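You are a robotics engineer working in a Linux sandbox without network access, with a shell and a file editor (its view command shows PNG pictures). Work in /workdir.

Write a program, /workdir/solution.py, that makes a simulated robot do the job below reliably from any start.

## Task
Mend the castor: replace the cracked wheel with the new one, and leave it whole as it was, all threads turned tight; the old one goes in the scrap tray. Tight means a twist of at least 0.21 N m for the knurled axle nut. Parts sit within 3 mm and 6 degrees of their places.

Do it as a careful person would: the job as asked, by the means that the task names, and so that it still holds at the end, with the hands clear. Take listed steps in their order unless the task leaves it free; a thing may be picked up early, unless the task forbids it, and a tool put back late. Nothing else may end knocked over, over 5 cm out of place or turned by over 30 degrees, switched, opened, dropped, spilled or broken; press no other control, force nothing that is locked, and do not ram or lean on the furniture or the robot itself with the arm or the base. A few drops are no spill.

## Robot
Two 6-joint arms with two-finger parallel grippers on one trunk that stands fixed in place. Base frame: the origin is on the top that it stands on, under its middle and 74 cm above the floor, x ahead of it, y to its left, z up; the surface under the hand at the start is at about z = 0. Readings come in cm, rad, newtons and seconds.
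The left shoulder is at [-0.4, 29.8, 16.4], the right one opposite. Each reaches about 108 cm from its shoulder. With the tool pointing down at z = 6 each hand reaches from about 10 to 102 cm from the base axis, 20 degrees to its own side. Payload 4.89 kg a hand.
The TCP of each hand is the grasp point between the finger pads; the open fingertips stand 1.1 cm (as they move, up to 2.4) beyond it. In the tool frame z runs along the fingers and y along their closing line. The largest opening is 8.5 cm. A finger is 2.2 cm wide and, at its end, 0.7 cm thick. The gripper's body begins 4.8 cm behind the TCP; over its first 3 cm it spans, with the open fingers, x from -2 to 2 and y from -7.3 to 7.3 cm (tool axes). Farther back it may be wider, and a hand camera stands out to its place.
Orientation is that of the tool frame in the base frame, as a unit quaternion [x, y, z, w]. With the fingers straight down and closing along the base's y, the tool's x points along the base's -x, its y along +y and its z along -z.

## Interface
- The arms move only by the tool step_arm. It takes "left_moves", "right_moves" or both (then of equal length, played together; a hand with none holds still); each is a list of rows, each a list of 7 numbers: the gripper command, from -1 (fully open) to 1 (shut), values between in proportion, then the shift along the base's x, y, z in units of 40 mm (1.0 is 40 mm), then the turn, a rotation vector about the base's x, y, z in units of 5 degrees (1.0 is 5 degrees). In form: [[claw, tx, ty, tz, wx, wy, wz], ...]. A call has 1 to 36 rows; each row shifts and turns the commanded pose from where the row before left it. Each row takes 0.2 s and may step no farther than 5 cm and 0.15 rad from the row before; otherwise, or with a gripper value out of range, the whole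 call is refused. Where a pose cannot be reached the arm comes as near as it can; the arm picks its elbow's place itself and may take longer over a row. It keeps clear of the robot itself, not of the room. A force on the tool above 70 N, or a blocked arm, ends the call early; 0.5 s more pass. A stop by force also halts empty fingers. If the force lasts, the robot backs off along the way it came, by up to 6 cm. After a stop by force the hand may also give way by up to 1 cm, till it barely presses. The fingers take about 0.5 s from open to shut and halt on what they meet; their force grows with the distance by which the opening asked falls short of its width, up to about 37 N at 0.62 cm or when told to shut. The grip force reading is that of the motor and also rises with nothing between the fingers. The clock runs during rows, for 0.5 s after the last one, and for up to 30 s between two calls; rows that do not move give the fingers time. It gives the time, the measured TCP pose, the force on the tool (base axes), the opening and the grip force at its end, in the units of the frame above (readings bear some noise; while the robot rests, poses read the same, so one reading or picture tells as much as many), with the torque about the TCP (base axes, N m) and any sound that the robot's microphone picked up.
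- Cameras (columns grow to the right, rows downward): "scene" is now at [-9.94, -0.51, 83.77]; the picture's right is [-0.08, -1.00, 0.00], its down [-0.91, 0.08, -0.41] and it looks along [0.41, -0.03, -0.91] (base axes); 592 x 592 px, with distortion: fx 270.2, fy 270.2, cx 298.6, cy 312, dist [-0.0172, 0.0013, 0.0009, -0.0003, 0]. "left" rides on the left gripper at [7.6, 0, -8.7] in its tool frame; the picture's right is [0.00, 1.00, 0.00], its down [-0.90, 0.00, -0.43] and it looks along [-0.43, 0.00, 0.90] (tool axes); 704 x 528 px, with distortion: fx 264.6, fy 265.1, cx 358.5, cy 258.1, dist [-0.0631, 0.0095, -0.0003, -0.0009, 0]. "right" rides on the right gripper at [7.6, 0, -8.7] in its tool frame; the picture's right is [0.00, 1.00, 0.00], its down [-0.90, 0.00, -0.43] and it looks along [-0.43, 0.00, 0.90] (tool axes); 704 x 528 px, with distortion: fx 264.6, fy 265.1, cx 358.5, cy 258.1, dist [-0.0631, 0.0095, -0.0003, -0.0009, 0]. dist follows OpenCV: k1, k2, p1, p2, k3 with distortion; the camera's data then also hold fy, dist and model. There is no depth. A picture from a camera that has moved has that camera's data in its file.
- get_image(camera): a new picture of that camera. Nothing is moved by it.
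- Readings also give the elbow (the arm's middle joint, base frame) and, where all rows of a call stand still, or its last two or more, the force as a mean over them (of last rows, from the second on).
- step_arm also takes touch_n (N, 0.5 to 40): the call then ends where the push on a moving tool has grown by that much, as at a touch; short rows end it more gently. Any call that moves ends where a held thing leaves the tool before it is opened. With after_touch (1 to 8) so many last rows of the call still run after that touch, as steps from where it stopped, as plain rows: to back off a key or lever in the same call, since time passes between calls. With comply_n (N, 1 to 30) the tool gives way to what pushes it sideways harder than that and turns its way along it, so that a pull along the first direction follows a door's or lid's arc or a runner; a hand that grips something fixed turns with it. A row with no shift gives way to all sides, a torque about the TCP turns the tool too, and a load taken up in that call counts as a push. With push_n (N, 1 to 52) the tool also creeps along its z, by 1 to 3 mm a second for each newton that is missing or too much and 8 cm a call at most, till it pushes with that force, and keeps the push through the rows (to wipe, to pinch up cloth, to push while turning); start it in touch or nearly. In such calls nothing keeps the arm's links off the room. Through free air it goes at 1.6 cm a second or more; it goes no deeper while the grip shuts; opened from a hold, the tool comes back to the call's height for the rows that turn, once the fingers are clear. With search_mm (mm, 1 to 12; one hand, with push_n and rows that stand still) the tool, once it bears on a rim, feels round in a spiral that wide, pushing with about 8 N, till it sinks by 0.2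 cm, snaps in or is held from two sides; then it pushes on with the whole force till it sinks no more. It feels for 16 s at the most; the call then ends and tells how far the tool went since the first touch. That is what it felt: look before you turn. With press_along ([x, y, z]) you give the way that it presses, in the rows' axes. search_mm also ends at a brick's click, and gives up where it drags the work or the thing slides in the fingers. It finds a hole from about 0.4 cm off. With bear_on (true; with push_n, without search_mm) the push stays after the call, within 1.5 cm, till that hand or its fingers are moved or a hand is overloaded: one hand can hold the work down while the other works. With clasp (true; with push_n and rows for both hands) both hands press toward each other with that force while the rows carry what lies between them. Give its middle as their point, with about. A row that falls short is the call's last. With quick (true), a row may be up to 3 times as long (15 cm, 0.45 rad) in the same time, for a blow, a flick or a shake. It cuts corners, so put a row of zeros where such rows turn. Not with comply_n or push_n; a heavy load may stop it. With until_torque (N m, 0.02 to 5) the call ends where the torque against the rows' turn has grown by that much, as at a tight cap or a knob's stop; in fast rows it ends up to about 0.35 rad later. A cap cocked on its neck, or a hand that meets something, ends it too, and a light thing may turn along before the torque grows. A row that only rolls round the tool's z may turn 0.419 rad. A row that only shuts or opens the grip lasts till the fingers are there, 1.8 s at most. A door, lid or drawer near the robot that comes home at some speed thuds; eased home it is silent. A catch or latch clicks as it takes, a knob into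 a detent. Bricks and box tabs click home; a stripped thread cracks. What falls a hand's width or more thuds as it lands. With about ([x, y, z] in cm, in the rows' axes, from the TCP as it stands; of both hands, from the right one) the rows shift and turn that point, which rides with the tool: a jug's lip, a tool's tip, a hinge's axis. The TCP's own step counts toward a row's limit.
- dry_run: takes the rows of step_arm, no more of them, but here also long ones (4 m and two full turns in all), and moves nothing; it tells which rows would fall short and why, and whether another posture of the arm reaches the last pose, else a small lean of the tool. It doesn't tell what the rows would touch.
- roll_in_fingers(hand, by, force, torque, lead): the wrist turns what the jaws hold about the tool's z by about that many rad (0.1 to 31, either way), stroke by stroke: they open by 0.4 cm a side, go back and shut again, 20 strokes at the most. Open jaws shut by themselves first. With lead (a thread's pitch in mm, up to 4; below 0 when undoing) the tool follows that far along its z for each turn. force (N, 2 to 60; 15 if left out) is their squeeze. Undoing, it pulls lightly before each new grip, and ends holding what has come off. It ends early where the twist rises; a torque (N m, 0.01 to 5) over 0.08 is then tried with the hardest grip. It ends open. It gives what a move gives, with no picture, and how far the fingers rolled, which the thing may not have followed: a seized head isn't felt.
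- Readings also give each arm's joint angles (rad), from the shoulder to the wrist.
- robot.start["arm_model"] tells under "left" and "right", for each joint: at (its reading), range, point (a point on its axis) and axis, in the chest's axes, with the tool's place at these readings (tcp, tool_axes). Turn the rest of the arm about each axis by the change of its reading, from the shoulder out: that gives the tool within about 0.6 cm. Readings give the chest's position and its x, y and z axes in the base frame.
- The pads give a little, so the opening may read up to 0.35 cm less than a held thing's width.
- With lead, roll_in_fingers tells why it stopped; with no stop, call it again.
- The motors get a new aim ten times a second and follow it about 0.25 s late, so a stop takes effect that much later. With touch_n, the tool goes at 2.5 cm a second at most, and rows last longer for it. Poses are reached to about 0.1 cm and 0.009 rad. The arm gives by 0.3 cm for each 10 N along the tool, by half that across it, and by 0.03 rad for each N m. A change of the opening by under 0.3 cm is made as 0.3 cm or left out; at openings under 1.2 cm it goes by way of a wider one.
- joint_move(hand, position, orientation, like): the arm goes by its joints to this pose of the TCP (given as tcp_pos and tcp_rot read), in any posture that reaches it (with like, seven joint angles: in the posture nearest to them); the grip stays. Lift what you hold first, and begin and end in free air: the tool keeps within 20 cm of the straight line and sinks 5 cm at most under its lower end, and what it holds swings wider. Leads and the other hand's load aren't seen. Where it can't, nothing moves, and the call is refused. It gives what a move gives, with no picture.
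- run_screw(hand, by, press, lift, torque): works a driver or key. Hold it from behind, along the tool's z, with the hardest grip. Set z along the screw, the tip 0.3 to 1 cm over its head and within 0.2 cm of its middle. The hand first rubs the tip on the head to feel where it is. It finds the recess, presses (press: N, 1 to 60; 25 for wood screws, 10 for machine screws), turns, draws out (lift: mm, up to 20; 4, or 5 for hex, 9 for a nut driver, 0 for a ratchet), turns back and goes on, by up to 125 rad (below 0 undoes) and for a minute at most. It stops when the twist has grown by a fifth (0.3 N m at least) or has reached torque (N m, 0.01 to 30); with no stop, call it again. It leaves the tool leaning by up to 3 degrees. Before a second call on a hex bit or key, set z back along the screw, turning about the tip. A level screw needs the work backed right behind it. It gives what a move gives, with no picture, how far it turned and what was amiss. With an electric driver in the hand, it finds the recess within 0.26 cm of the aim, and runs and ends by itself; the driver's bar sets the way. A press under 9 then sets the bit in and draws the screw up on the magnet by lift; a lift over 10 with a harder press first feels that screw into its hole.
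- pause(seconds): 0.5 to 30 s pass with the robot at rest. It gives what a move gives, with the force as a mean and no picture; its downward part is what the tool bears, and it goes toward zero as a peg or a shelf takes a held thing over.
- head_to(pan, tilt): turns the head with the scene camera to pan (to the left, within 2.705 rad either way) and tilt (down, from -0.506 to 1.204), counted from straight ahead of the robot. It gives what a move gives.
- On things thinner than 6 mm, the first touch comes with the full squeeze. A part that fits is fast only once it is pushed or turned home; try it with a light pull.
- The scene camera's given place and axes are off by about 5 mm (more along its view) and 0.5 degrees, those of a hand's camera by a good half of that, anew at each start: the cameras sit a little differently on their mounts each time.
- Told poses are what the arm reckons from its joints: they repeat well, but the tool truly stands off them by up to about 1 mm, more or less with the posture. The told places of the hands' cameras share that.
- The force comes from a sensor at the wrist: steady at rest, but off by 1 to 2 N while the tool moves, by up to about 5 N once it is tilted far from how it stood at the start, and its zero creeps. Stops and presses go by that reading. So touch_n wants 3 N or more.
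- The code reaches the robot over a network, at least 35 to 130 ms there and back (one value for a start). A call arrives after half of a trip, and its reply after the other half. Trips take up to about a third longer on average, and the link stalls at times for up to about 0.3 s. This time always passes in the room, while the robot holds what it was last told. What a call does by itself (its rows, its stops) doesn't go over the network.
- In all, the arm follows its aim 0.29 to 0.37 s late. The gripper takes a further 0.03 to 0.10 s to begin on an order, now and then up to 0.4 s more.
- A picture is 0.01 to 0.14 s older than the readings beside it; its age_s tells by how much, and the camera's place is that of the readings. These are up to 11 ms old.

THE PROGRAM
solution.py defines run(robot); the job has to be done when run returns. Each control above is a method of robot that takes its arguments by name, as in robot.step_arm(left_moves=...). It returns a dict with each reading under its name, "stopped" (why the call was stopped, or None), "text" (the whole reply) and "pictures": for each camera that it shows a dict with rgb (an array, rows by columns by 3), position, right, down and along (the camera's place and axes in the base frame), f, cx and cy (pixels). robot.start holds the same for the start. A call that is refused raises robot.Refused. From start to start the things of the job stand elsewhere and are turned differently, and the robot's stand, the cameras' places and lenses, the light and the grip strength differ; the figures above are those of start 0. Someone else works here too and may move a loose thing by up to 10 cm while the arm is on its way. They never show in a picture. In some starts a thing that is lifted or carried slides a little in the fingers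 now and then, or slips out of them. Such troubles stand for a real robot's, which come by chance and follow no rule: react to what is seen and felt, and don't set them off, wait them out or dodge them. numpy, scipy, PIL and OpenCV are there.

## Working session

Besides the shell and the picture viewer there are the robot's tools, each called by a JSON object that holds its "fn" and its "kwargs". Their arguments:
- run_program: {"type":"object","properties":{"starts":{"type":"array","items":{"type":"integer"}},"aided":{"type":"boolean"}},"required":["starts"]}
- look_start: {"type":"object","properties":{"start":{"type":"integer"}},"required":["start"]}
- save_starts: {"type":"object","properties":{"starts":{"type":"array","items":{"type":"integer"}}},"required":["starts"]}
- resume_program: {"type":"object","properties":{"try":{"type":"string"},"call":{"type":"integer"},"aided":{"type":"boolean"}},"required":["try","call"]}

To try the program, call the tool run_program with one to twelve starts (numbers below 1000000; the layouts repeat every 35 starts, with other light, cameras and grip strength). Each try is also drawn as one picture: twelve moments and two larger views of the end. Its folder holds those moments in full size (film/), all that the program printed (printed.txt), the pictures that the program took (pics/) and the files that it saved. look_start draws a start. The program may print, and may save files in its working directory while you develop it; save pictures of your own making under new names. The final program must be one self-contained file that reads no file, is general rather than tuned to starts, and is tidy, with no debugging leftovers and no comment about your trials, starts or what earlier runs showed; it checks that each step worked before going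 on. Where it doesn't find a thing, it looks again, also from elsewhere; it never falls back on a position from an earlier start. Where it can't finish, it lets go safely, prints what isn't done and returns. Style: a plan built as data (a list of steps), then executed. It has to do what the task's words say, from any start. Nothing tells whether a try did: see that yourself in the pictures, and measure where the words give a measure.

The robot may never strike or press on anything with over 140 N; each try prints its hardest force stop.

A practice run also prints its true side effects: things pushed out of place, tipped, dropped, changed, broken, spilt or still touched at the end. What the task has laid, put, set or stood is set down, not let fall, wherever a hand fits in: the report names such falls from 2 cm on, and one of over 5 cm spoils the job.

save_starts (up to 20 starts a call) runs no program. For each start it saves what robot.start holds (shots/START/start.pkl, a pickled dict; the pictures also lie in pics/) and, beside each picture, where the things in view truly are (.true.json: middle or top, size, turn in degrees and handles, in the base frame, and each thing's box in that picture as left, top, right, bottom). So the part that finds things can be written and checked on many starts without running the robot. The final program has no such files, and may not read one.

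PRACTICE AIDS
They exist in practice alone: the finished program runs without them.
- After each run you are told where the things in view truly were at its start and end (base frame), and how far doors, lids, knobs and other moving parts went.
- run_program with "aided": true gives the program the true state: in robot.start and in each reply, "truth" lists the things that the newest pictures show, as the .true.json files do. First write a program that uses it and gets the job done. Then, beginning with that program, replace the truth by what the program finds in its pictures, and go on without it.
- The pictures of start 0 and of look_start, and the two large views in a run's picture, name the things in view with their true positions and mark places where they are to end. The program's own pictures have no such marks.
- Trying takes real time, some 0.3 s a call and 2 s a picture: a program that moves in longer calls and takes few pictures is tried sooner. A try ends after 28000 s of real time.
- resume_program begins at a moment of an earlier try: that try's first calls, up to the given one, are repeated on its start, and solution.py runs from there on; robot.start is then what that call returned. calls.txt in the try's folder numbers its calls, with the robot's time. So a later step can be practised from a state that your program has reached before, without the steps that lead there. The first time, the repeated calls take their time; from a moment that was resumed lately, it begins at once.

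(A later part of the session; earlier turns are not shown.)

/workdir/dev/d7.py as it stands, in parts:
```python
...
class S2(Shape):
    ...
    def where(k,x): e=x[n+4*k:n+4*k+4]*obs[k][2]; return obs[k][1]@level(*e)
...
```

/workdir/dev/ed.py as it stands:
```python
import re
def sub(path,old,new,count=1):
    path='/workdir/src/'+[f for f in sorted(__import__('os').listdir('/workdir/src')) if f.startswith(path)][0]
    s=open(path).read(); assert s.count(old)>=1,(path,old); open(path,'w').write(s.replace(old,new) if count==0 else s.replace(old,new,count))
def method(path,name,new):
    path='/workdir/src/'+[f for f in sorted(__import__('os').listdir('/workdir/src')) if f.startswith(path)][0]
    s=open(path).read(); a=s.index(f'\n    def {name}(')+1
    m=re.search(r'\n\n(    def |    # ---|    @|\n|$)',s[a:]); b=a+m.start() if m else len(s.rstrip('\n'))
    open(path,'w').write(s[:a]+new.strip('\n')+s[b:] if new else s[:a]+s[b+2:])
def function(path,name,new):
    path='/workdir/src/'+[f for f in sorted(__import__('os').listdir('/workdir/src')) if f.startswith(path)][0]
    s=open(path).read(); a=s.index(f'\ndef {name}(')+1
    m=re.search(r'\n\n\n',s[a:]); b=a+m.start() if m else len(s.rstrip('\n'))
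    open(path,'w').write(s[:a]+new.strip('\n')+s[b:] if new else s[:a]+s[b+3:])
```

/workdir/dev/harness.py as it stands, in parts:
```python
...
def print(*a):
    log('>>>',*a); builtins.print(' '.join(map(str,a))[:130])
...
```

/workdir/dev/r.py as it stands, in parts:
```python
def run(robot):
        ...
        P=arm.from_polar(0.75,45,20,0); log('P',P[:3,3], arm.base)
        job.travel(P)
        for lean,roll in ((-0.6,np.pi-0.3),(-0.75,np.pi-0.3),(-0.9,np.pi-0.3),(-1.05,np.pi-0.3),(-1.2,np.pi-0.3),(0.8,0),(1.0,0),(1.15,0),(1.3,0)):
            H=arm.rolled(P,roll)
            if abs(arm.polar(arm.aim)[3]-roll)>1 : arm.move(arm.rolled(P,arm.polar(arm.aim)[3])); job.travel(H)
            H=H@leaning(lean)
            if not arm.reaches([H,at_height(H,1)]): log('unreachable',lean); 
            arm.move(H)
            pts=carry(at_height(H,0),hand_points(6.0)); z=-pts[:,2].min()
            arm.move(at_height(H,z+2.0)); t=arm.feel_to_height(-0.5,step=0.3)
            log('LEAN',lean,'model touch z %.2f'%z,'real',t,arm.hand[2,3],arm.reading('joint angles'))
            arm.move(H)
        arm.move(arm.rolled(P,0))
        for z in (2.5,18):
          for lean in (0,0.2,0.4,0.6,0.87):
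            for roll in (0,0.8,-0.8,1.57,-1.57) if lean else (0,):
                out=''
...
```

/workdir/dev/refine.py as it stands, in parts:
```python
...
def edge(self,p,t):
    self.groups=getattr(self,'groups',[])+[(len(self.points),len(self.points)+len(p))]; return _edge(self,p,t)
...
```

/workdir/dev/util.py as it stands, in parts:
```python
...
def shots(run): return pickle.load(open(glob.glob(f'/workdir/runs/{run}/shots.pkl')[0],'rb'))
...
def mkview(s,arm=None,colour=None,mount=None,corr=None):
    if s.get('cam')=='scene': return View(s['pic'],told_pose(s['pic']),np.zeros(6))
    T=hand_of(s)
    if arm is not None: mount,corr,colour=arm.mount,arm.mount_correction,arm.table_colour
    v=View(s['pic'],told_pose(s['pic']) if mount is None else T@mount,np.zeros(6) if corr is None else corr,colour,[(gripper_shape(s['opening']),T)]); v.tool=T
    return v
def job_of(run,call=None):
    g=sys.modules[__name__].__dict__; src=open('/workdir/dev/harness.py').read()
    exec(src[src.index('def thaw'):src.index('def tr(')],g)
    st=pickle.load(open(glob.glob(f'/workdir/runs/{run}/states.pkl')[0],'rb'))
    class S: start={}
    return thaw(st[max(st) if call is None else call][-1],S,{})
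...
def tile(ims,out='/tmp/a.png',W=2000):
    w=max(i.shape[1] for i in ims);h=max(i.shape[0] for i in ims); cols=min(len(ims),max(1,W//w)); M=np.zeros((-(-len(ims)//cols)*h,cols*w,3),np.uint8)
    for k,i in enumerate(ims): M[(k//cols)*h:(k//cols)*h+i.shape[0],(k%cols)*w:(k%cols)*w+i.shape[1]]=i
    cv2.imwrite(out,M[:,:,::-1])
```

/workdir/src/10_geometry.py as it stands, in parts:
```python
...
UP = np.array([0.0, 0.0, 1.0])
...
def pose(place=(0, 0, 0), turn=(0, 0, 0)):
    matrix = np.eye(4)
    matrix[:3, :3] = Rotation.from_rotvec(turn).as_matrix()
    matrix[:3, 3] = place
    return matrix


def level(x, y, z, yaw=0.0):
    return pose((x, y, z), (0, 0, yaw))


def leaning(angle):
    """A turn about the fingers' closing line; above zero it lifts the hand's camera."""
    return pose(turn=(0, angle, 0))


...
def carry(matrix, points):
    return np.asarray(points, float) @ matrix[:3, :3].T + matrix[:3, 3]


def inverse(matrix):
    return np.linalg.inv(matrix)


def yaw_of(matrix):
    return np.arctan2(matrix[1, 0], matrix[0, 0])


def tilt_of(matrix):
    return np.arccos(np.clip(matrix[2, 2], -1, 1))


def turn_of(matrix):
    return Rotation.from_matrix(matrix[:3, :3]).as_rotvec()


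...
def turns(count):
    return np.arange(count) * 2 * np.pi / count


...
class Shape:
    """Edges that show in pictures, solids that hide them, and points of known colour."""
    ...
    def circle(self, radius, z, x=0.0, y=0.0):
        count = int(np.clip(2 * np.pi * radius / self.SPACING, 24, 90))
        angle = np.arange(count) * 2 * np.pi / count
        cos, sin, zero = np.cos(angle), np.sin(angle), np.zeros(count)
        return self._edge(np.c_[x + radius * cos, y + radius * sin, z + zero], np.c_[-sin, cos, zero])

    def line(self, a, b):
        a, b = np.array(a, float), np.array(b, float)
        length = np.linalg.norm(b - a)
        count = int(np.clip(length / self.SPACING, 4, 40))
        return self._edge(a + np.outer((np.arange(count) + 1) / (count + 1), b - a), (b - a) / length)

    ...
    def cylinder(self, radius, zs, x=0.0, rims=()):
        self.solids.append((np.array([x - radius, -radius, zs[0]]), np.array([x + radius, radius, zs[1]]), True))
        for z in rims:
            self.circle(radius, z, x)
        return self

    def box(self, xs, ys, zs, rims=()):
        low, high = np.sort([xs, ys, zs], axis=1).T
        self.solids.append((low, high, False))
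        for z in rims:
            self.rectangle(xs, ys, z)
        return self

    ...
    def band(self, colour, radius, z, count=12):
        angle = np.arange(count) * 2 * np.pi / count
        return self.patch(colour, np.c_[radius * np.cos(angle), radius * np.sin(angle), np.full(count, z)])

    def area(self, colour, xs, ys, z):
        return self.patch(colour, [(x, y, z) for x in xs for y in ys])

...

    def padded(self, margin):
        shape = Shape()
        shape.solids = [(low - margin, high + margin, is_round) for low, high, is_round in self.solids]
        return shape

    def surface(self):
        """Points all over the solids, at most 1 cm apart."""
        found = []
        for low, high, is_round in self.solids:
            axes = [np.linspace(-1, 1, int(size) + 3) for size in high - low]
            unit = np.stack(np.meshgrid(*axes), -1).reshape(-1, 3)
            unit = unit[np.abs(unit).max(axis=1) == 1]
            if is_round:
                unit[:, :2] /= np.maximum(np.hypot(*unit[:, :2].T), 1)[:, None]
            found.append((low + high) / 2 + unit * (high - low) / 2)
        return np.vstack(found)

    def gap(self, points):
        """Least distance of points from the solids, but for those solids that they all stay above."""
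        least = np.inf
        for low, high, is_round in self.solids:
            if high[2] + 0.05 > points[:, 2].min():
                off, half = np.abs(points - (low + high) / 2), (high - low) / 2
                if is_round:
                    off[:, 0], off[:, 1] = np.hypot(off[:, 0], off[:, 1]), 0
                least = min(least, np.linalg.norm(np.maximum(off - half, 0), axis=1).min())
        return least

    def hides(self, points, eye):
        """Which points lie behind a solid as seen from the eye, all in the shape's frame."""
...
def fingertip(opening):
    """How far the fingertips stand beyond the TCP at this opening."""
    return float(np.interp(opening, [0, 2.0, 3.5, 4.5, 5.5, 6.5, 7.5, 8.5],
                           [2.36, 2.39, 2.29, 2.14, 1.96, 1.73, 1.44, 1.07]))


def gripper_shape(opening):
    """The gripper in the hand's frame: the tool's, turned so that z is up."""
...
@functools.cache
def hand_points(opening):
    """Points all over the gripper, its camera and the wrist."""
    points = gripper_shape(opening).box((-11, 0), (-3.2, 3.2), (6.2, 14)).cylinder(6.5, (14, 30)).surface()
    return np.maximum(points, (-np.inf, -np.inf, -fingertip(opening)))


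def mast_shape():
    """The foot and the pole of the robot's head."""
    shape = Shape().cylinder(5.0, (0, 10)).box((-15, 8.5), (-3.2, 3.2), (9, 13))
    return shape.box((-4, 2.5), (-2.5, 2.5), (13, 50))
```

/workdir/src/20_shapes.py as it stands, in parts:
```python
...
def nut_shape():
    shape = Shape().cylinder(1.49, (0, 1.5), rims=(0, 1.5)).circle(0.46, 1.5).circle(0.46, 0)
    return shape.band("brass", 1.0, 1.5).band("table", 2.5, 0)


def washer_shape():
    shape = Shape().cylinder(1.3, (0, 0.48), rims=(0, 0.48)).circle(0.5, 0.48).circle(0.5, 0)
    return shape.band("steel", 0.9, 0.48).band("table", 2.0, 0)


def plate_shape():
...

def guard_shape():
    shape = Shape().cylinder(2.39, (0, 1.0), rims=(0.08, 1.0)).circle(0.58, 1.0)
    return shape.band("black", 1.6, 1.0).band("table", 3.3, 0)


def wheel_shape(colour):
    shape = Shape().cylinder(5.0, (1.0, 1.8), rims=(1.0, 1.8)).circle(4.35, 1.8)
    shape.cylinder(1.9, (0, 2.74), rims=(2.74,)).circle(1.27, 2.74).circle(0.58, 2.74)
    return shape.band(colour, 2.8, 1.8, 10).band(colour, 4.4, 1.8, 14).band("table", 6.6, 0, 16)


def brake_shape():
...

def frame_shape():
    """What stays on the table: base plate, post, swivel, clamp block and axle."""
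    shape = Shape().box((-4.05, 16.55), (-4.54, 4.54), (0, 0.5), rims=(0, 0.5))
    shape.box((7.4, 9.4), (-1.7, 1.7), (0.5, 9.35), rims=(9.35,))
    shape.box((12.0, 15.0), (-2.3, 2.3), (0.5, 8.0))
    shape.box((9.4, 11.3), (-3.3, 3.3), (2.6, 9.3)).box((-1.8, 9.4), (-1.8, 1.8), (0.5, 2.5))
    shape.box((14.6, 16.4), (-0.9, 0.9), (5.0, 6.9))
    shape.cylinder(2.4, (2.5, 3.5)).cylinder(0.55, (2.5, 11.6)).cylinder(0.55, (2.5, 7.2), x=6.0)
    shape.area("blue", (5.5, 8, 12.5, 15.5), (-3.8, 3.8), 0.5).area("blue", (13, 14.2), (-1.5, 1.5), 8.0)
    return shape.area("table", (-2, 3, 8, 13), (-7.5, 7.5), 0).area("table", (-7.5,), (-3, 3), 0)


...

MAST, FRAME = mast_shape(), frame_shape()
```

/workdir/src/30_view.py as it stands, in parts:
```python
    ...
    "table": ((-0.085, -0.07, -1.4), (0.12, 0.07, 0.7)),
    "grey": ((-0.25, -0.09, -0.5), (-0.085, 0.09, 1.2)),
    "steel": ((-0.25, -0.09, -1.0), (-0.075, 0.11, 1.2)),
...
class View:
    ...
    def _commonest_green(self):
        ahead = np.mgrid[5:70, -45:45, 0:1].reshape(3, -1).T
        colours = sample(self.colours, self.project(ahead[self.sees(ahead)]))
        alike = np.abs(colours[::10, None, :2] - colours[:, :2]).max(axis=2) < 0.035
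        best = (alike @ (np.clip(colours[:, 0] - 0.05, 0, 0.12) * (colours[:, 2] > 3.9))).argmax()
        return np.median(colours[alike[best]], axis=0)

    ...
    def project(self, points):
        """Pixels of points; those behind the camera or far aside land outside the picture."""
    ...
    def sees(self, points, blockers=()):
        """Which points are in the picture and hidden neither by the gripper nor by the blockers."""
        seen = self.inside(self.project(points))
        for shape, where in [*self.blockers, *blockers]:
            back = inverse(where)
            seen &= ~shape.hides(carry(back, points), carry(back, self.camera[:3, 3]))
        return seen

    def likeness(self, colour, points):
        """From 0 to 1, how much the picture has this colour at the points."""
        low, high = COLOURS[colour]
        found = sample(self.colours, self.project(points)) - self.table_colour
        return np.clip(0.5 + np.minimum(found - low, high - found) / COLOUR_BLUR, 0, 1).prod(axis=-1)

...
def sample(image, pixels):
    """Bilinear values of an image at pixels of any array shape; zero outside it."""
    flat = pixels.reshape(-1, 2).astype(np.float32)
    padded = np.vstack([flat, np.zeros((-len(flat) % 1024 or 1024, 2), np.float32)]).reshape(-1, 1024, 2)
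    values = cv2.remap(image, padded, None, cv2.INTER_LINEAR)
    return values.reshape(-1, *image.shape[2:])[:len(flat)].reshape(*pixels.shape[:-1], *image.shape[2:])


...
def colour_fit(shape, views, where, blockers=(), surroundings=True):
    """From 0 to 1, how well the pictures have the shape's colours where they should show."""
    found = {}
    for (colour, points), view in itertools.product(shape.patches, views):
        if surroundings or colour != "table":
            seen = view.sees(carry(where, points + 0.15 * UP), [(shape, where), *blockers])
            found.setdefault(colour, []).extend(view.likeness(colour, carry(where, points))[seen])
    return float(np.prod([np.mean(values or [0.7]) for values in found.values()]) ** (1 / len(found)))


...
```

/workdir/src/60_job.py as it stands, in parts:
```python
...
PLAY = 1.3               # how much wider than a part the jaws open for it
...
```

View /tmp/a.png

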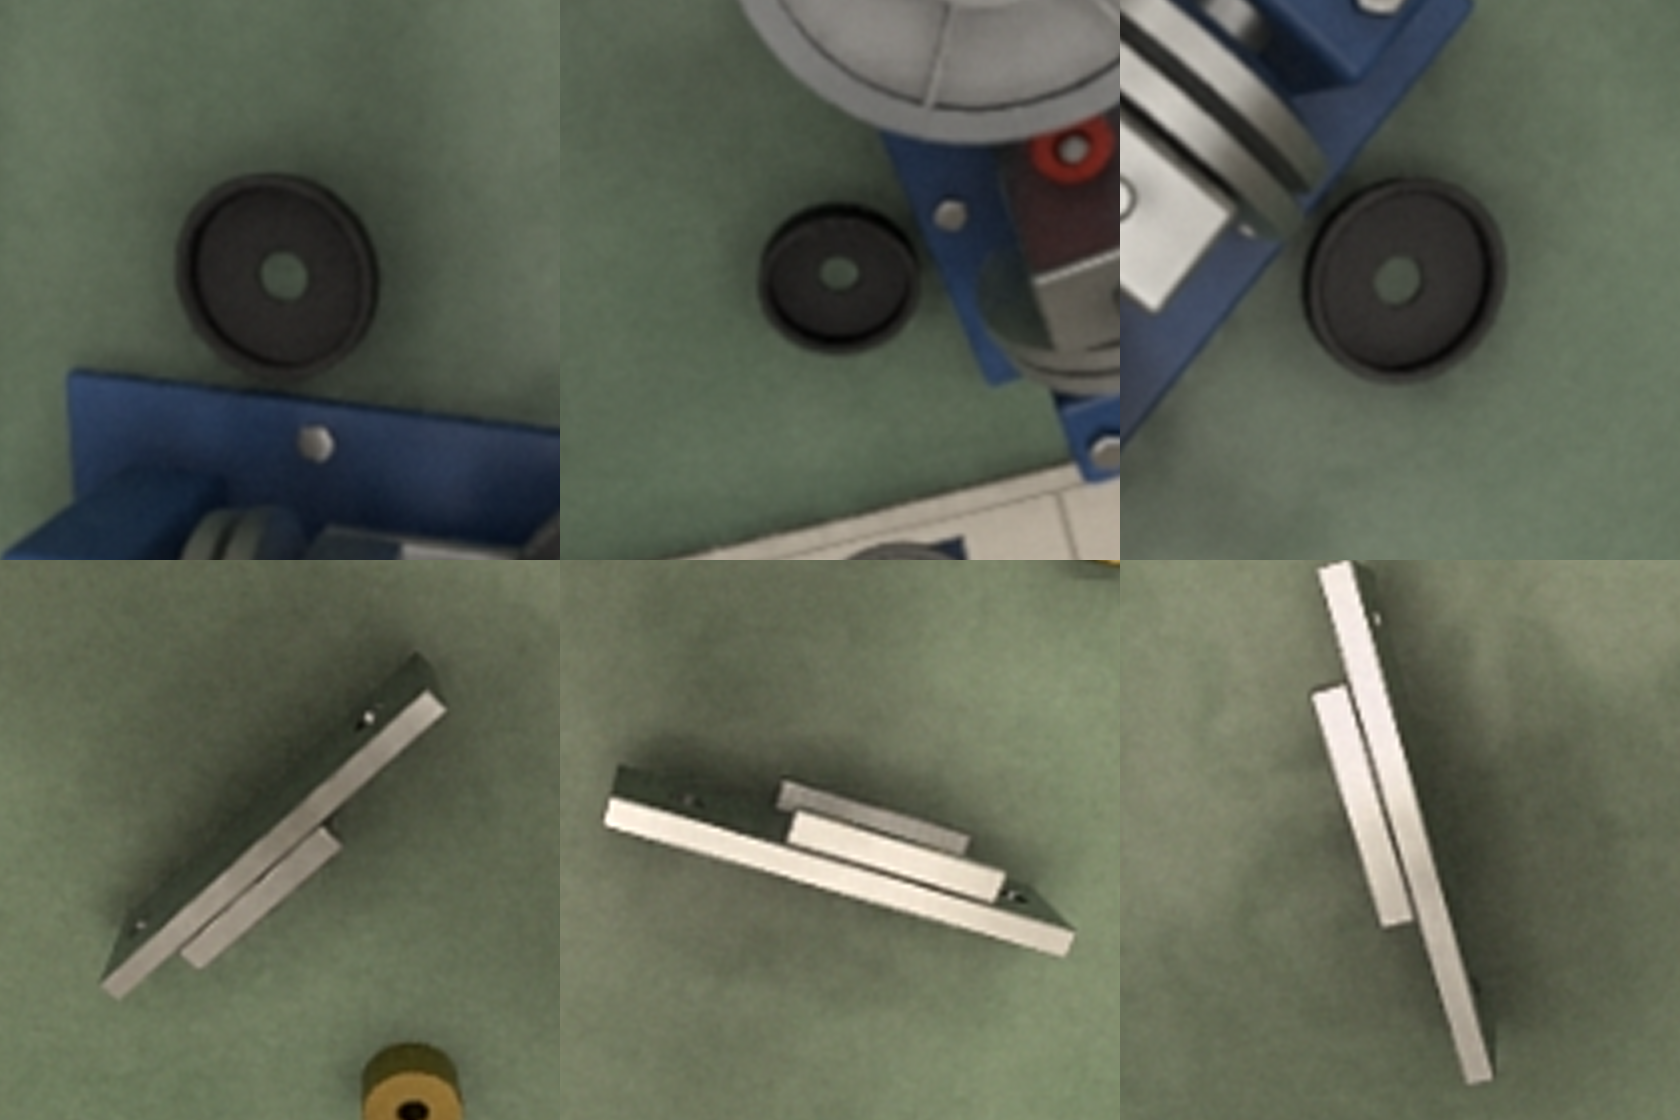

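```bash
cd /workdir && for r in runs/016_start{0,1,3,7} runs/018_start{0,7} runs/026_start{1,2,3,24,30,34}; do echo "== $r"; grep -h '>>>' $r/log.txt 2>/dev/null | cut -c1-170 | head -24; done
```

```text
== runs/016_start0
>>> Trouble in the step 'take off the nut': stopped in row 1 (right hand): the held thing left the tool; the commanded pose is now the measured one
>>> inspect nut axle [ 28.2 -15.6  12.1] 0 true ([28.3, -15.6, 12.2], 0)
>>> Trouble in the step 'fit the new wheel': the hand can't get at the new wheel
>>> Trouble in the step 'fit the new wheel': the hand can't get at the new wheel
>>> Trouble in the step 'fit the new wheel': the hand can't get at the new wheel
>>> Trouble in the step 'fit the new wheel': the hand can't get at the new wheel
>>> Trouble in the step 'fit the new wheel': the hand can't get at the new wheel
>>> Trouble in the step 'fit the new wheel': the hand can't get at the new wheel
>>> Trouble in the step 'fit the new wheel': the hand can't get at the new wheel
>>> Trouble in the step 'fit the new wheel': the hand can't get at the new wheel
>>> Trouble in the step 'let go safely': the arm fell short of its aim
>>> Trouble in the step 'let go safely': the arm fell short of its aim
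>>> Trouble in the step 'let go safely': the arm fell short of its aim
>>> Trouble in the step 'let go safely': the arm fell short of its aim
>>> Trouble in the step 'let go safely': the arm fell short of its aim
>>> Trouble in the step 'let go safely': the arm fell short of its aim
>>> Trouble in the step 'let go safely': the arm fell short of its aim
>>> Trouble in the step 'let go safely': the arm fell short of its aim
>>> Not done: fit the new wheel; fit the brake block; fit the outer wheel; fit the thread guard; fit the fork plate; fit the washer; screw on the nut; tighten the nut; li
== runs/016_start1
>>> Trouble in the step 'take off the brake block': the brake block didn't come to stand where it should
>>> Trouble in the step 'take off the brake block': the brake block didn't come to stand where it should
>>> Trouble in the step 'take off the brake block': the brake block didn't come to stand where it should
>>> Trouble in the step 'take off the brake block': the brake block didn't come to stand where it should
>>> Trouble in the step 'take off the brake block': the brake block didn't come to stand where it should
>>> Trouble in the step 'take off the brake block': the brake block didn't come to stand where it should
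>>> Trouble in the step 'take off the brake block': the brake block didn't come to stand where it should
>>> Trouble in the step 'take off the brake block': the brake block didn't come to stand where it should
>>> Trouble in the step 'let go safely': the brake block didn't come to stand where it should
>>> Trouble in the step 'let go safely': the brake block didn't come to stand where it should
>>> Trouble in the step 'let go safely': the brake block didn't come to stand where it should
>>> Trouble in the step 'let go safely': the brake block didn't come to stand where it should
>>> Trouble in the step 'let go safely': the brake block didn't come to stand where it should
>>> Trouble in the step 'let go safely': the brake block didn't come to stand where it should
>>> Trouble in the step 'let go safely': the brake block didn't come to stand where it should
>>> Trouble in the step 'let go safely': the brake block didn't come to stand where it should
>>> Not done: take off the brake block; put the cracked wheel in the scrap tray; fit the new wheel; fit the brake block; fit the outer wheel; fit the thread guard; fit th
== runs/016_start3
>>> Trouble in the step 'fit the brake block': the brake block didn't go down the axle
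>>> Trouble in the step 'fit the brake block': the brake block didn't go down the axle
>>> Trouble in the step 'fit the brake block': the brake block didn't go down the axle
>>> Trouble in the step 'fit the brake block': the brake block didn't go down the axle
>>> Trouble in the step 'fit the brake block': the brake block didn't go down the axle
>>> Trouble in the step 'fit the brake block': the brake block didn't go down the axle
>>> Trouble in the step 'fit the brake block': the brake block didn't go down the axle
>>> Trouble in the step 'fit the brake block': the brake block didn't go down the axle
>>> Not done: fit the brake block; fit the outer wheel; fit the thread guard; fit the fork plate; fit the washer; screw on the nut; tighten the nut; lift the hand clear
== runs/016_start7
>>> Trouble in the step 'take off the outer wheel': stopped in row 3 (left hand): the held thing left the tool; the commanded pose is now the measured one
>>> inspect outer wheel table [  7.  -18.    1.4] 0 true ([7.0, -18.1, 1.4], 0)
>>> Trouble in the step 'fit the brake block': the brake block didn't go down the axle
>>> Trouble in the step 'fit the brake block': the brake block didn't go down the axle
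>>> Trouble in the step 'fit the brake block': the brake block didn't go down the axle
>>> Trouble in the step 'fit the brake block': the brake block has slid in the fingers
>>> Trouble in the step 'fit the brake block': the brake block didn't go down the axle
>>> Trouble in the step 'fit the brake block': the brake block didn't go down the axle
>>> Trouble in the step 'fit the brake block': the brake block didn't go down the axle
>>> Trouble in the step 'fit the brake block': the brake block didn't go down the axle
>>> Not done: fit the brake block; fit the outer wheel; fit the thread guard; fit the fork plate; fit the washer; screw on the nut; tighten the nut; lift the hand clear
== runs/018_start0
>>> Trouble in the step 'take off the nut': stopped in row 1 (right hand): the held thing left the tool; the commanded pose is now the measured one
>>> inspect nut axle [ 28.2 -15.6  12.1] 0 true ([28.3, -15.6, 12.2], 0)
>>> Trouble in the step 'fit the new wheel': the new wheel has moved
>>> Trouble in the step 'fit the brake block': stopped in row 4 (right hand): the held thing left the tool; the commanded pose is now the measured one
>>> inspect brake block table [ 61.6 -39.6   1. ] 0 true ([62.0, -38.5, 1.0], 0)
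>>> Trouble in the step 'fit the washer': the washer isn't seen where it was put
>>> inspect washer axle [ 28.2 -15.6  10.4] 0 true ([28.3, -15.6, 10.4], 0)
>>> Trouble in the step 'fit the washer': the washer isn't seen where it was put
>>> inspect washer astray [ 31.2 -10.1   3.6] 82 true ([28.3, -15.6, 10.4], 0)
>>> Trouble in the step 'fit the washer': the hand can't get at the washer
>>> Trouble in the step 'fit the washer': the hand can't get at the washer
>>> Trouble in the step 'fit the washer': the hand can't get at the washer
>>> Trouble in the step 'fit the washer': the hand can't get at the washer
>>> Trouble in the step 'fit the washer': the hand can't get at the washer
>>> Trouble in the step 'fit the washer': the hand can't get at the washer
>>> Not done: fit the washer; screw on the nut; tighten the nut; lift the hand clear
== runs/018_start7
>>> Trouble in the step 'take off the washer': stopped in row 16 (left hand): the held thing left the tool; the commanded pose is now the measured one
>>> inspect washer table [33.8 22.2  0.2] 0 true ([33.8, 22.2, 0.3], 0)
>>> Trouble in the step 'fit the brake block': stopped in row 6 (left hand): the held thing left the tool; the commanded pose is now the measured one
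>>> inspect brake block table [ 23.9 -11.    1. ] 0 true ([24.7, -11.8, 1.0], 0)
>>> Trouble in the step 'fit the washer': the washer has slid in the fingers
>>> Trouble in the step 'fit the washer': the washer isn't seen where it was put
>>> inspect washer astray [29.8  8.8  4. ] 99 true ([26.9, 14.2, 10.4], 0)
>>> Trouble in the step 'fit the washer': the hand can't get at the washer
>>> Trouble in the step 'fit the washer': the hand can't get at the washer
>>> Trouble in the step 'fit the washer': the hand can't get at the washer
>>> Trouble in the step 'fit the washer': the hand can't get at the washer
>>> Trouble in the step 'fit the washer': the hand can't get at the washer
>>> Trouble in the step 'fit the washer': the hand can't get at the washer
>>> Not done: fit the washer; screw on the nut; tighten the nut; lift the hand clear
== runs/026_start1
>>> Trouble in the step 'put the cracked wheel in the scrap tray': stopped in row 6 (right hand): the held thing left the tool; the commanded pose is now the measured one
>>> inspect cracked wheel seat [ 28.3 -15.6   4.2] 0 true ([28.3, -15.6, 4.3], 0)
>>> Trouble in the step 'fit the new wheel': the jaws didn't shut on the new wheel
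>>> inspect new wheel table [ 56.3 -32.8   1.4] 0 true ([56.3, -32.8, 1.4], 0)
>>> Trouble in the step 'fit the thread guard': stopped in row 5 (right hand): the held thing left the tool; the commanded pose is now the measured one
>>> inspect thread guard astray [ 41.4 -12.9  -0.2] 9 true ([41.3, -12.9, 0.5], 180)
>>> Trouble in the step 'fit the thread guard': the hand can't get at the thread guard
>>> Trouble in the step 'fit the thread guard': the hand can't get at the thread guard
>>> Trouble in the step 'fit the thread guard': the hand can't get at the thread guard
>>> Trouble in the step 'fit the thread guard': the hand can't get at the thread guard
>>> Trouble in the step 'fit the thread guard': the hand can't get at the thread guard
>>> Trouble in the step 'fit the thread guard': the hand can't get at the thread guard
>>> Trouble in the step 'fit the thread guard': the hand can't get at the thread guard
>>> Not done: fit the thread guard; fit the fork plate; fit the washer; screw on the nut; tighten the nut; lift the hand clear
== runs/026_start2
>>> Trouble in the step 'fit the outer wheel': stopped in row 4 (right hand): the held thing left the tool; the commanded pose is now the measured one
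>>> inspect outer wheel table [ 61.9 -34.2   1.4] 0 true ([61.8, -34.2, 1.4], 0)
>>> Trouble in the step 'fit the thread guard': the thread guard has moved
>>> Trouble in the step 'fit the fork plate': stopped in row 4 (right hand): the held thing left the tool; the commanded pose is now the measured one
>>> inspect fork plate lost [ 35.9 -47.1  16.2] 0 true ([37.8, -43.4, 1.8], 90)
>>> inspect fork plate astray [ 60.2 -14.7   1.7] 15 true ([37.8, -43.4, 1.8], 90)
>>> Trouble in the step 'fit the fork plate': the fingers met something above the fork plate
>>> inspect fork plate astray [ 61.8 -11.7   3.4] 17 true ([37.8, -43.4, 1.8], 90)
>>> Trouble in the step 'fit the fork plate': the arm fell short of its aim
>>> Trouble in the step 'fit the fork plate': the arm fell short of its aim
>>> Trouble in the step 'fit the fork plate': the arm fell short of its aim
>>> Trouble in the step 'fit the fork plate': stopped in row 1 (right hand): the force on the tool passed its limit at 70 N (the readings are from after the stop); the co
>>> Trouble in the step 'fit the fork plate': the arm fell short of its aim
>>> Trouble in the step 'fit the fork plate': the arm fell short of its aim
>>> Not done: fit the fork plate; fit the washer; screw on the nut; tighten the nut; lift the hand clear
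== runs/026_start3
>>> Trouble in the step 'take off the washer': stopped in row 12 (right hand): the held thing left the tool; the commanded pose is now the measured one
>>> inspect washer table [ 24.3 -42.    0.2] 0 true ([24.3, -42.0, 0.3], 0)
>>> Trouble in the step 'take off the outer wheel': stopped in row 5 (right hand): the held thing left the tool; the commanded pose is now the measured one
>>> inspect outer wheel table [ 36.4 -21.9   1.4] 0 true ([36.4, -21.9, 1.4], 0)
>>> Trouble in the step 'fit the washer': the hand can't get at the washer
>>> Trouble in the step 'fit the washer': the hand can't get at the washer
>>> Trouble in the step 'fit the washer': the hand can't get at the washer
>>> Trouble in the step 'fit the washer': the hand can't get at the washer
>>> Trouble in the step 'fit the washer': the hand can't get at the washer
>>> Trouble in the step 'fit the washer': the hand can't get at the washer
>>> Trouble in the step 'fit the washer': the hand can't get at the washer
>>> Trouble in the step 'fit the washer': the hand can't get at the washer
>>> Not done: fit the washer; screw on the nut; tighten the nut; lift the hand clear
== runs/026_start24
>>> Trouble in the step 'take off the outer wheel': stopped in row 12 (right hand): the held thing left the tool; the commanded pose is now the measured one
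>>> inspect outer wheel seat [ 28.3 -15.6   7.6] 0 true ([28.3, -15.5, 7.7], 0)
>>> Trouble in the step 'take off the brake block': stopped in row 8 (right hand): the held thing left the tool; the commanded pose is now the measured one
>>> inspect brake block seat [ 28.3 -15.6   6. ] 0 true ([29.1, -14.7, 6.0], 0)
>>> Trouble in the step 'fit the fork plate': stopped in row 5 (right hand): the held thing left the tool; the commanded pose is now the measured one
>>> inspect fork plate table [ 34.3 -44.5   0.7] 0 true ([37.1, -41.8, 0.8], 0)
>>> The castor is mended.
== runs/026_start30
>>> Trouble in the step 'take off the brake block': stopped in row 4 (left hand): the held thing left the tool; the commanded pose is now the measured one
>>> inspect brake block table [ 31.1 -26.3   1. ] 0 true ([31.8, -27.2, 1.0], 0)
>>> Trouble in the step 'fit the fork plate': stopped in row 4 (left hand): the held thing left the tool; the commanded pose is now the measured one
>>> inspect fork plate table [31.6 47.4  0.7] 0 true ([34.5, 44.6, 0.8], 0)
>>> Trouble in the step 'fit the fork plate': stopped in row 4 (left hand): the held thing left the tool; the commanded pose is now the measured one
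>>> inspect fork plate table [31.2 46.4  0.7] 0 true ([34.3, 43.9, 0.8], 0)
>>> Trouble in the step 'screw on the nut': stopped in row 14 (left hand): the held thing left the tool; the commanded pose is now the measured one
>>> inspect nut astray [31.4 24.4  1.3] 90 true ([31.5, 24.2, 1.4], 90)
>>> The castor is mended.
== runs/026_start34
>>> Trouble in the step 'fit the outer wheel': the outer wheel isn't where it was
>>> inspect outer wheel table [29.1 17.9  1.4] 0 true ([29.1, 18.0, 1.4], 0)
>>> Trouble in the step 'fit the outer wheel': the outer wheel isn't where it was
>>> inspect outer wheel table [29.1 18.   1.4] 0 true ([29.1, 18.0, 1.4], 0)
>>> The castor is mended.
```

```bash
cd /workdir && grep -n -B12 -A3 "outer wheel isn't where" runs/026_start34/log.txt | cut -c1-200 | head -50; grep -h -A3 "held thing left" runs/026_start30/log.txt | cut -c1-200 | head -12; cp -r src src_v5
```

```text
464-     colours 1.00
465-  #338 t481 r3  [29.09, 17.99, 8.34] y0.799 t0.002 F [0.1, -0.8, -0.3] Tz 0.02 o 5.12  
466-  #340 image right (shot 48)
467-     search [(0.62, [29.0, 18.0]), (0.49, [41.6, 6.0]), (0.36, [28.4, 31.2]), (0.35, [20.0, 4.2])]
468-     align [29.059 17.943  0.   ] yaw -0.000 tilt 0.000 agree 0.77 change [ 0.01  -0.018  0.   ] [ 0.  0. -0.]
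469-     colours 0.74
470-     align [40.928  6.267  0.   ] yaw 0.000 tilt 0.000 agree 0.11 change [-0.721  0.306  0.   ] [0. 0. 0.]
471-     colours 0.57
472-     align [28.163 30.811  0.   ] yaw 0.000 tilt 0.000 agree 0.04 change [-0.286 -0.349  0.   ] [0. 0. 0.]
473-     colours 0.84
474-     align [29.059 17.944  0.   ] yaw 0.782 tilt 0.000 agree 0.78 change [-0.004 -0.019  0.   ] [ 0.  0. -0.]
475-     colours 0.73
476:>>> Trouble in the step 'fit the outer wheel': the outer wheel isn't where it was
477-STATE recover after call 340
478-  #342 t488 r20 {'touch_n': 12} [29.08, 17.95, 17.97] y0.799 t0.002 F [0.9, -0.7, -0.7] Tz 0.0 o 5.12  
479-  #343 t489 r2  [29.08, 17.95, 17.97] y0.799 t0.002 F [0.6, -0.9, -0.8] Tz -0.01 o 8.51  
--
520-     colours 0.99
521-  #361 t518 r3  [29.05, 17.97, 8.31] y0.792 t0.000 F [0.1, -0.8, 0.2] Tz 0.02 o 5.12  
522-  #363 image right (shot 53)
523-     search [(0.6, [29.1, 18.0]), (0.49, [41.1, 4.2]), (0.36, [27.9, 31.2]), (0.35, [20.7, 3.6])]
524-     align [29.085 17.952  0.   ] yaw -0.000 tilt 0.000 agree 0.77 change [ 0.021 -0.006  0.   ] [ 0.  0. -0.]
525-     colours 0.70
526-     align [41.383  4.059  0.   ] yaw 0.000 tilt 0.000 agree 0.09 change [ 0.318 -0.099  0.   ] [0. 0. 0.]
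527-     colours 0.60
528-     align [27.706 31.004  0.   ] yaw 0.000 tilt 0.000 agree 0.05 change [-0.158 -0.155  0.   ] [0. 0. 0.]
529-     colours 0.84
530-     align [29.085 17.953  0.   ] yaw -2.094 tilt 0.000 agree 0.77 change [-0.006  0.02   0.   ] [0. 0. 0.]
531-     colours 0.71
532:>>> Trouble in the step 'fit the outer wheel': the outer wheel isn't where it was
533-STATE recover after call 363
534-  #365 t525 r20 {'touch_n': 12} [29.02, 17.94, 17.9] y0.792 t0.000 F [0.8, -1.0, -0.5] Tz 0.0 o 5.12  
535-  #366 t526 r2  [29.02, 17.94, 17.9] y0.792 t0.000 F [0.8, -1.0, -0.5] Tz -0.01 o 8.51  
  #224 t329 l4  [27.06, -22.05, 18.05] y-0.771 t0.002 F [0.1, -0.5, 0.9] Tz 0.03 o 0.0 the held thing left the tool; the comman ['heard: thud']
>>> Trouble in the step 'take off the brake block': stopped in row 4 (left hand): the held thing left the tool; the commanded pose is now the measured one
STATE recover after call 224
  #226 t332 l2  [27.07, -22.08, 18.06] y-0.771 t0.002 F [0.2, -0.4, 0.8] Tz 0.02 o 8.51  
STATE inspect after call 226
--
  #420 t596 l4  [35.04, 43.97, 17.79] y-0.778 t0.010 F [0.5, -0.6, 0.7] Tz 0.0 o 0.0 the held thing left the tool; the comman 
>>> Trouble in the step 'fit the fork plate': stopped in row 4 (left hand): the held thing left the tool; the commanded pose is now the measured one
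STATE recover after call 420
  #422 t599 l2  [35.04, 43.97, 17.76] y-0.778 t0.006 F [0.3, -0.1, 0.7] Tz 0.01 o 8.51  
STATE inspect after call 422
--
```

```bash
cd /workdir && cat > /tmp/v.py <<'E'
import sys; sys.path.insert(0,'/workdir/dev')
from util import *
S=shots('026_start34'); job=job_of('026_start34',340); ims=[]
p=job.parts['outer wheel']
for i in (47,48):
    v=mkview(S[i],job.arm); im=v.rgb.astype(np.uint8).copy()
    for c,pts in p.shape.patches:
        P=carry(p.where,pts); seen=v.sees(carry(p.where,pts+0.15*UP),[(p.shape,p.where)]); L=v.likeness(c,P)
        print(i,c,np.round(L[seen],1)); 
        if c!='table': print((sample(v.colours,v.project(P[seen]))-v.table_colour).T)
        for q,l in zip(v.project(P[seen]),L[seen]): cv2.circle(im,(int(q[0]),int(q[1])),3,(0,255,0) if l>.5 else (255,0,0),-1)
    ims.append(im); print(v.table_colour, v._commonest_green())
tile(ims)
E
python3 /tmp/v.py
```

```text
47 grey [1. 1. 1. 1. 1. 1. 1. 1. 1. 1.]
[[-0.147 -0.147 -0.142 -0.147 -0.145 -0.142 -0.139 -0.152 -0.141 -0.134]
 [ 0.002  0.007 -0.001 -0.001 -0.001 -0.005 -0.001  0.     0.003  0.004]
 [-0.128 -0.255 -0.122 -0.027  0.003  0.051 -0.092 -0.12  -0.199 -0.231]]
47 grey [1. 1. 1. 1. 1. 1. 1. 1. 1. 1. 1. 1. 1. 1.]
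[[-0.148 -0.139 -0.133 -0.149 -0.152 -0.146 -0.147 -0.151 -0.147 -0.147 -0.147 -0.149 -0.15  -0.145]
 [-0.014 -0.013 -0.013 -0.016 -0.014 -0.014 -0.014 -0.013 -0.014 -0.012 -0.011 -0.008 -0.013 -0.009]
 [-0.36  -0.367 -0.279 -0.212 -0.194 -0.071 -0.015  0.012 -0.042 -0.123 -0.318 -0.37  -0.327 -0.341]]
47 table [1. 1. 1. 1. 1. 1. 1. 1. 1. 1. 1. 1. 1. 1. 1. 1.]
[0.17  0.071 4.876] [0.171 0.08  4.429]
48 grey [0.1 0.  0.  1.  1.  1.  0.7 1.  0.9 0. ]
[[-0.14  -0.141 -0.137 -0.143 -0.144 -0.149 -0.147 -0.147 -0.137 -0.14 ]
 [ 0.014  0.014  0.012  0.003  0.008 -0.001  0.001 -0.001  0.     0.017]
 [-0.586 -0.736 -0.592 -0.285 -0.266 -0.301 -0.466 -0.41  -0.419 -0.713]]
48 grey [0.  0.  0.  0.9 1.  1.  1.  1.  0.7 0.4 0.1 0.2 0. ]
[[-0.134 -0.143 -0.151 -0.152 -0.144 -0.149 -0.143 -0.131 -0.143 -0.133 -0.148 -0.145 -0.127]
 [-0.001 -0.008 -0.014 -0.012 -0.009 -0.008 -0.012 -0.014 -0.018 -0.01  -0.023 -0.01  -0.005]
 [-0.673 -0.697 -0.833 -0.427 -0.367 -0.303 -0.281 -0.333 -0.463 -0.526 -0.571 -0.566 -0.793]]
48 table [1. 1. 1. 1. 1. 1. 1. 1. 1. 1. 1. 1. 1. 1.]
[0.17  0.071 4.876] [0.172 0.08  4.363]
```

View /tmp/a.png

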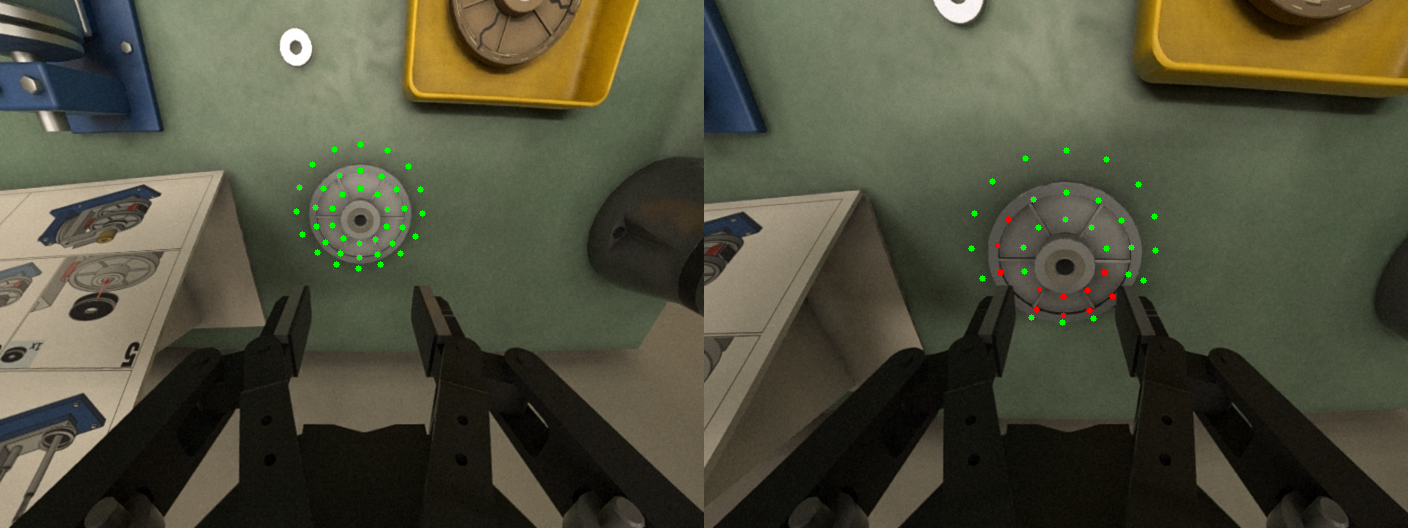

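```bash
cd /workdir && cat > /tmp/e.py <<'E'
import sys; sys.path.insert(0,'/workdir/dev')
from ed import *
# ---------------- geometry
sub('10','''def turn_of(matrix):''','''def slant_of(matrix):
    """What is left of a pose's turn once its yaw is taken out, as a rotation vector."""
    return turn_of(level(0, 0, 0, -yaw_of(matrix)) @ matrix)


def turn_of(matrix):''')
sub('10','''    def padded(self, margin):''','''    def wireframe(self):
        """A shape with all the edges of the solids."""
        shape = Shape()
        for low, high, is_round in self.solids:
            xs, ys, zs = zip(low, high)
            if is_round:
                shape.cylinder(high[1], zs, np.mean(xs), rims=zs)
            else:
                shape.box(xs, ys, zs, rims=zs)
                for x, y in itertools.product(xs, ys):
                    shape.line((x, y, zs[0]), (x, y, zs[1]))
        return shape

    def padded(self, margin):''')
sub('10','''    def surface(self):
''','''    @functools.cached_property
    def surface(self):
''')
sub('10','''    def gap(self, points):''','''    def facing_up(self, where):
        """The patches, cut down to their points that show from straight above in this pose."""
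        up = where[2, :3]
        return [(colour, points[~self.hides(points + 0.15 * up, 1e3 * up)]) for colour, points in self.patches]

    def gap(self, points):''')
# ---------------- shapes
function('20','hand_points','''
def hand_points(opening):
    """Points all over the gripper, its camera and the wrist."""
    shape = gripper_shape(opening).cylinder(6.5, (13, 30))
    for out, back in ((8.4, 7.6), (9.6, 9.2), (11, 11.3)):
        shape.box((-out, 0), (-3.2, 3.2), (back, 14))
    return np.maximum(shape.surface, (-np.inf, -np.inf, -fingertip(opening)))
''')
sub('20','''def guard_shape():''','''def overturned_plate():
    shape = plate_shape().wireframe()
    for z in (0, 0.63):
        shape.circle(0.45, z).circle(0.41, z, x=8.4)
    shape.area("steel", (3, 5, -1.2, 1.2, 7, 9), (-1.0, 1.0), 0.05)
    return shape.area("steel", (3, 5, -1, 1, 7, 9), (-1.7, 1.7), 0.3).area("steel", (3, 4.8, 6.6), (-1.7, 1.7), 1.1)


def guard_shape():''')
sub('20','''def wheel_shape(colour):''','''def overturned_guard():
    shape = Shape().cylinder(2.39, (0.85, 1.0), rims=(0, 1.0)).circle(2.05, 0).circle(0.58, 0.85)
    return shape.band("black", 1.6, 0.6)


def wheel_shape(colour):''')
sub('20','''def frame_shape():''','''def overturned_brake():
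    shape = brake_shape().wireframe().circle(0.57, 0.8).circle(0.57, 1.27)
    shape.area("red", (-3.1,), (-1.5, -0.5, 0.5, 1.5), 0.33).area("red", (-1.6, 1.6, 2.6, 3.6, 4.6), (0,), 0.85)
    shape.area("red", (-3.5, -2.8), (-2.05, 2.05), 1.0)
    return shape.area("red", (2.0, 3.0, 4.0), (-0.55, 0.55), 1.03)


def frame_shape():''')
sub('20','''MAST, FRAME = mast_shape(), frame_shape()''','''MAST, FRAME = mast_shape(), frame_shape()
JOINT = Shape().cylinder(5.5, (-5.5, 5.5)).surface[::3]''')
sub('30','"grey": ((-0.25, -0.09, -0.5)','"grey": ((-0.25, -0.09, -1.0)')
sub('30','''    for (colour, points), view in itertools.product(shape.patches, views):
        if surroundings or colour != "table":
            seen = view.sees(carry(where, points + 0.15 * UP), [(shape, where), *blockers])''','''    for (colour, points), view in itertools.product(shape.facing_up(where), views):
        if surroundings or colour != "table":
            seen = view.sees(carry(where, points) + 0.15 * UP, [(shape, where), *blockers])''')
E
python3 /tmp/e.py
cat > src/25_parts.py <<'E'


@dataclass(eq=False)
class Part:
    name: str
    shape: Shape
    seat: float = 0.0        # height of its foot on the axle
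    width: float = 0.0       # between the fingers
    bite: float = 0.0        # height of the fingertips above its foot
    faces: tuple = ()        # heights of the faces by which it is gripped when it stands on edge
    grip_x: float = 0.0      # where it is gripped, from its axle hole
    is_round: bool = True
    overturned: Shape = None  # how it looks on edge and upside down; None if either face may be up
    place: str = "seat"      # seat, axle (above its seat), hand, table, tray, astray (seen elsewhere) or lost
    where: np.ndarray = None

    @property
    def grip(self):
        """The hand's pose in the part's frame."""
        return level(self.grip_x, 0, self.bite + fingertip(self.width))

    @property
    def height(self):
        return self.shape.surface[:, 2].max()

    @property
    def pinch(self):
        """The point midway between those that the fingers press on."""
        return level(self.grip_x, 0, (self.bite + self.height) / 2)

    def lowest(self, where):
        return carry(where, self.shape.surface)[:, 2].min()

    def looks(self, where):
        """The shape by which it is known in this pose."""
        return self.overturned if self.overturned and tilt_of(where) > 1.0 else self.shape

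    def attitudes(self):
        """The ways in which it may lie on something after a fall, as poses over its middle."""
        if self.is_round:
            ways = [(0, 0, 1), (0, 0.4, 6), (0, 0.95, 12), (0, np.pi / 2, 16)]
            ways += [(np.pi, 0, 1), (np.pi, 0.4, 6)] if self.overturned else []
        else:
            ways = [(roll, pitch, 36) for roll in (0, np.pi) for pitch in (0, 0.3, -0.3)]
            ways += [(np.pi / 2, 0, 36), (-np.pi / 2, 0, 36)]
        for roll, pitch, count in ways:
            for yaw in turns(count):
                turned = level(0, 0, 0, yaw) @ leaning(pitch) @ pose(turn=(roll, 0, 0))
                points = carry(turned, self.shape.surface)
                yield level(*-(points.min(0) + points.max(0))[:2] / 2, -points[:, 2].min()) @ turned

    def lean_to_level(self, hand):
        """The lean to which a hand that grips it from this pose must go to bring it level."""
        axis = self.where[:3, 2] @ hand[:3, :3]
        axis *= 1 if self.overturned or axis[2] >= 0 else -1
        return -np.arctan2(axis[0], axis[2])

    def side_grips(self, yaws):
        """Poses of the hand across the part's width, each with how far from square it would then be held."""
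        axis, place = self.where[:3, 2], (self.where @ self.pinch)[:3, 3]
        depth = (self.height - self.bite) / 2
        place[2] = max(place[2], self.lowest(self.where) + min(self.bite, 0.2) + depth)
        closing = np.cross(UP, axis) if self.is_round else self.where[:3, 1]
        exact = list(np.arctan2(-closing[0], closing[1]) + turns(2)) if closing[:2].any() else []
        for yaw in exact + (yaws if self.is_round and abs(axis[2]) > 0.93 else []):
            frame = level(*place, yaw)
            aside = abs(axis @ frame[:3, 1])
            for lean in {*LEANS, np.clip(-self.lean_to_level(frame), min(LEANS), max(LEANS))} if aside < 0.8 else ():
                hand = pinching(frame, lean, self.width, depth)
                needed = self.lean_to_level(hand)
                yield max(0.8 * needed, -needed) + aside, hand

    def face_grips(self):
        """Poses of the hand on the faces of a part that stands on edge."""
        axis = self.where[:3, 2]
        for closing in (axis, -axis) if abs(axis[2]) < 0.6 else ():
            along = np.cross(closing, UP) / np.hypot(*closing[:2])
            frame = self.where @ level(self.grip_x, 0, np.mean(self.faces))
            frame[:3, :3] = np.c_[along, closing, np.cross(along, closing)]
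            frame = frame @ level(0, 0, self.shape.surface[:, 1].max() - 0.8)
            for lean in LEANS:
                yield 1.5 + abs(lean), pinching(frame, lean, np.ptp(self.faces), 0.8)

    def grips(self, yaws):
        """All the ways to pinch it where it lies, the squarest first: (how far from square, hand pose, width)."""
        grips = [(*grip, self.width) for grip in self.side_grips(yaws)]
        grips += [(*grip, np.ptp(self.faces)) for grip in self.face_grips()]
        return [(askew, hand, width) for askew, hand, width in sorted(grips, key=lambda grip: round(grip[0], 3))
                if self.shape.gap(carry(inverse(self.where) @ hand, hand_points(width + PLAY))) > 0.05]


def pinching(frame, lean, width, depth):
    """The pose of a leaning hand that pinches at a frame's origin, with the fingertips at most depth below it."""
    inward = np.clip(0.5 * depth / max(abs(np.sin(lean)), 1e-6), 0.5, 1.1)
    upward = (depth - inward * abs(np.sin(lean))) / np.cos(lean)
    return frame @ leaning(lean) @ level(np.sign(lean) * (inward - 1.1), 0, fingertip(width) - upward)


def make_parts():
    parts = [
        Part("cracked wheel", wheel_shape("brown"), 2.88, 3.78, 2.12, (1.0, 1.8)),
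        Part("brake block", brake_shape(), 4.95, 4.2, 0.5, (0.28, 1.87), -3.55, False, overturned_brake()),
        Part("outer wheel", wheel_shape("grey"), 6.26, 3.78, 2.12, (1.0, 1.8)),
        Part("thread guard", guard_shape(), 8.25, 4.76, 0.2, (0, 1.0), overturned=overturned_guard()),
        Part("fork plate", plate_shape(), 9.4, 3.6, 0.2, (0, 1.5), 4.2, False, overturned_plate()),
        Part("washer", washer_shape(), 10.12, 2.65, 0.08, (0, 0.48)),
        Part("nut", nut_shape(), 10.63, 2.96, 0.3, (0, 1.5)),
        Part("new wheel", wheel_shape("grey"), 2.88, 3.78, 2.12, (1.0, 1.8), place="table"),
    ]
    return {part.name: part for part in parts}
E
grep -n "surface()" src/*.py
```

```text
src/10_geometry.py:239:    points = gripper_shape(opening).box((-11, 0), (-3.2, 3.2), (6.2, 14)).cylinder(6.5, (14, 30)).surface()
src/40_table.py:37:    return np.vstack([carry(where, shape.surface()) for shape, where in things])
src/60_job.py:319:        points = carry(turned @ self.in_hand, self.held.shape.surface())Traceback (most recent call last):
  File "/tmp/e.py", line 35, in <module>
    function('20','hand_points','''
    ~~~~~~~~^^^^^^^^^^^^^^^^^^^^^^^
    def hand_points(opening):
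    ^^^^^^^^^^^^^^^^^^^^^^^^^
    ...<4 lines>...
        return np.maximum(shape.surface, (-np.inf, -np.inf, -fingertip(opening)))
        ^^^^^^^^^^^^^^^^^^^^^^^^^^^^^^^^^^^^^^^^^^^^^^^^^^^^^^^^^^^^^^^^^^^^^^^^^
    ''')
    ^^^^
  File "/workdir/dev/ed.py", line 12, in function
    s=open(path).read(); a=s.index(f'\ndef {name}(')+1
                           ~~~~~~~^^^^^^^^^^^^^^^^^^
ValueError: substring not found
```

```bash
cd /workdir && python3 - <<'E'
s=open('/tmp/e.py').read()
a=s.index("# ---------------- geometry"); b=s.index("# ---------------- shapes")
s=s[:a]+s[b:]
s=s.replace("function('20','hand_points'","function('10','hand_points'")
open('/tmp/e.py','w').write(s)
E
head -c 300 src/20_shapes.py; python3 /tmp/e.py; grep -n "hand_points" -A8 src/10_geometry.py | head -30
```

```text
# ---------------------------------------------------------------- the castor and its parts
# A part's origin is at its foot, in the middle of its axle hole; x points to the castor's swivel.

def nut_shape():
    shape = Shape().cylinder(1.49, (0, 1.5), rims=(0, 1.5)).circle(0.46, 1.5).circle(0.46237:def hand_points(opening):
238-    """Points all over the gripper, its camera and the wrist."""
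239-    shape = gripper_shape(opening).cylinder(6.5, (13, 30))
240-    for out, back in ((8.4, 7.6), (9.6, 9.2), (11, 11.3)):
241-        shape.box((-out, 0), (-3.2, 3.2), (back, 14))
242-    return np.maximum(shape.surface, (-np.inf, -np.inf, -fingertip(opening)))
243-
244-
245-def mast_shape():
```

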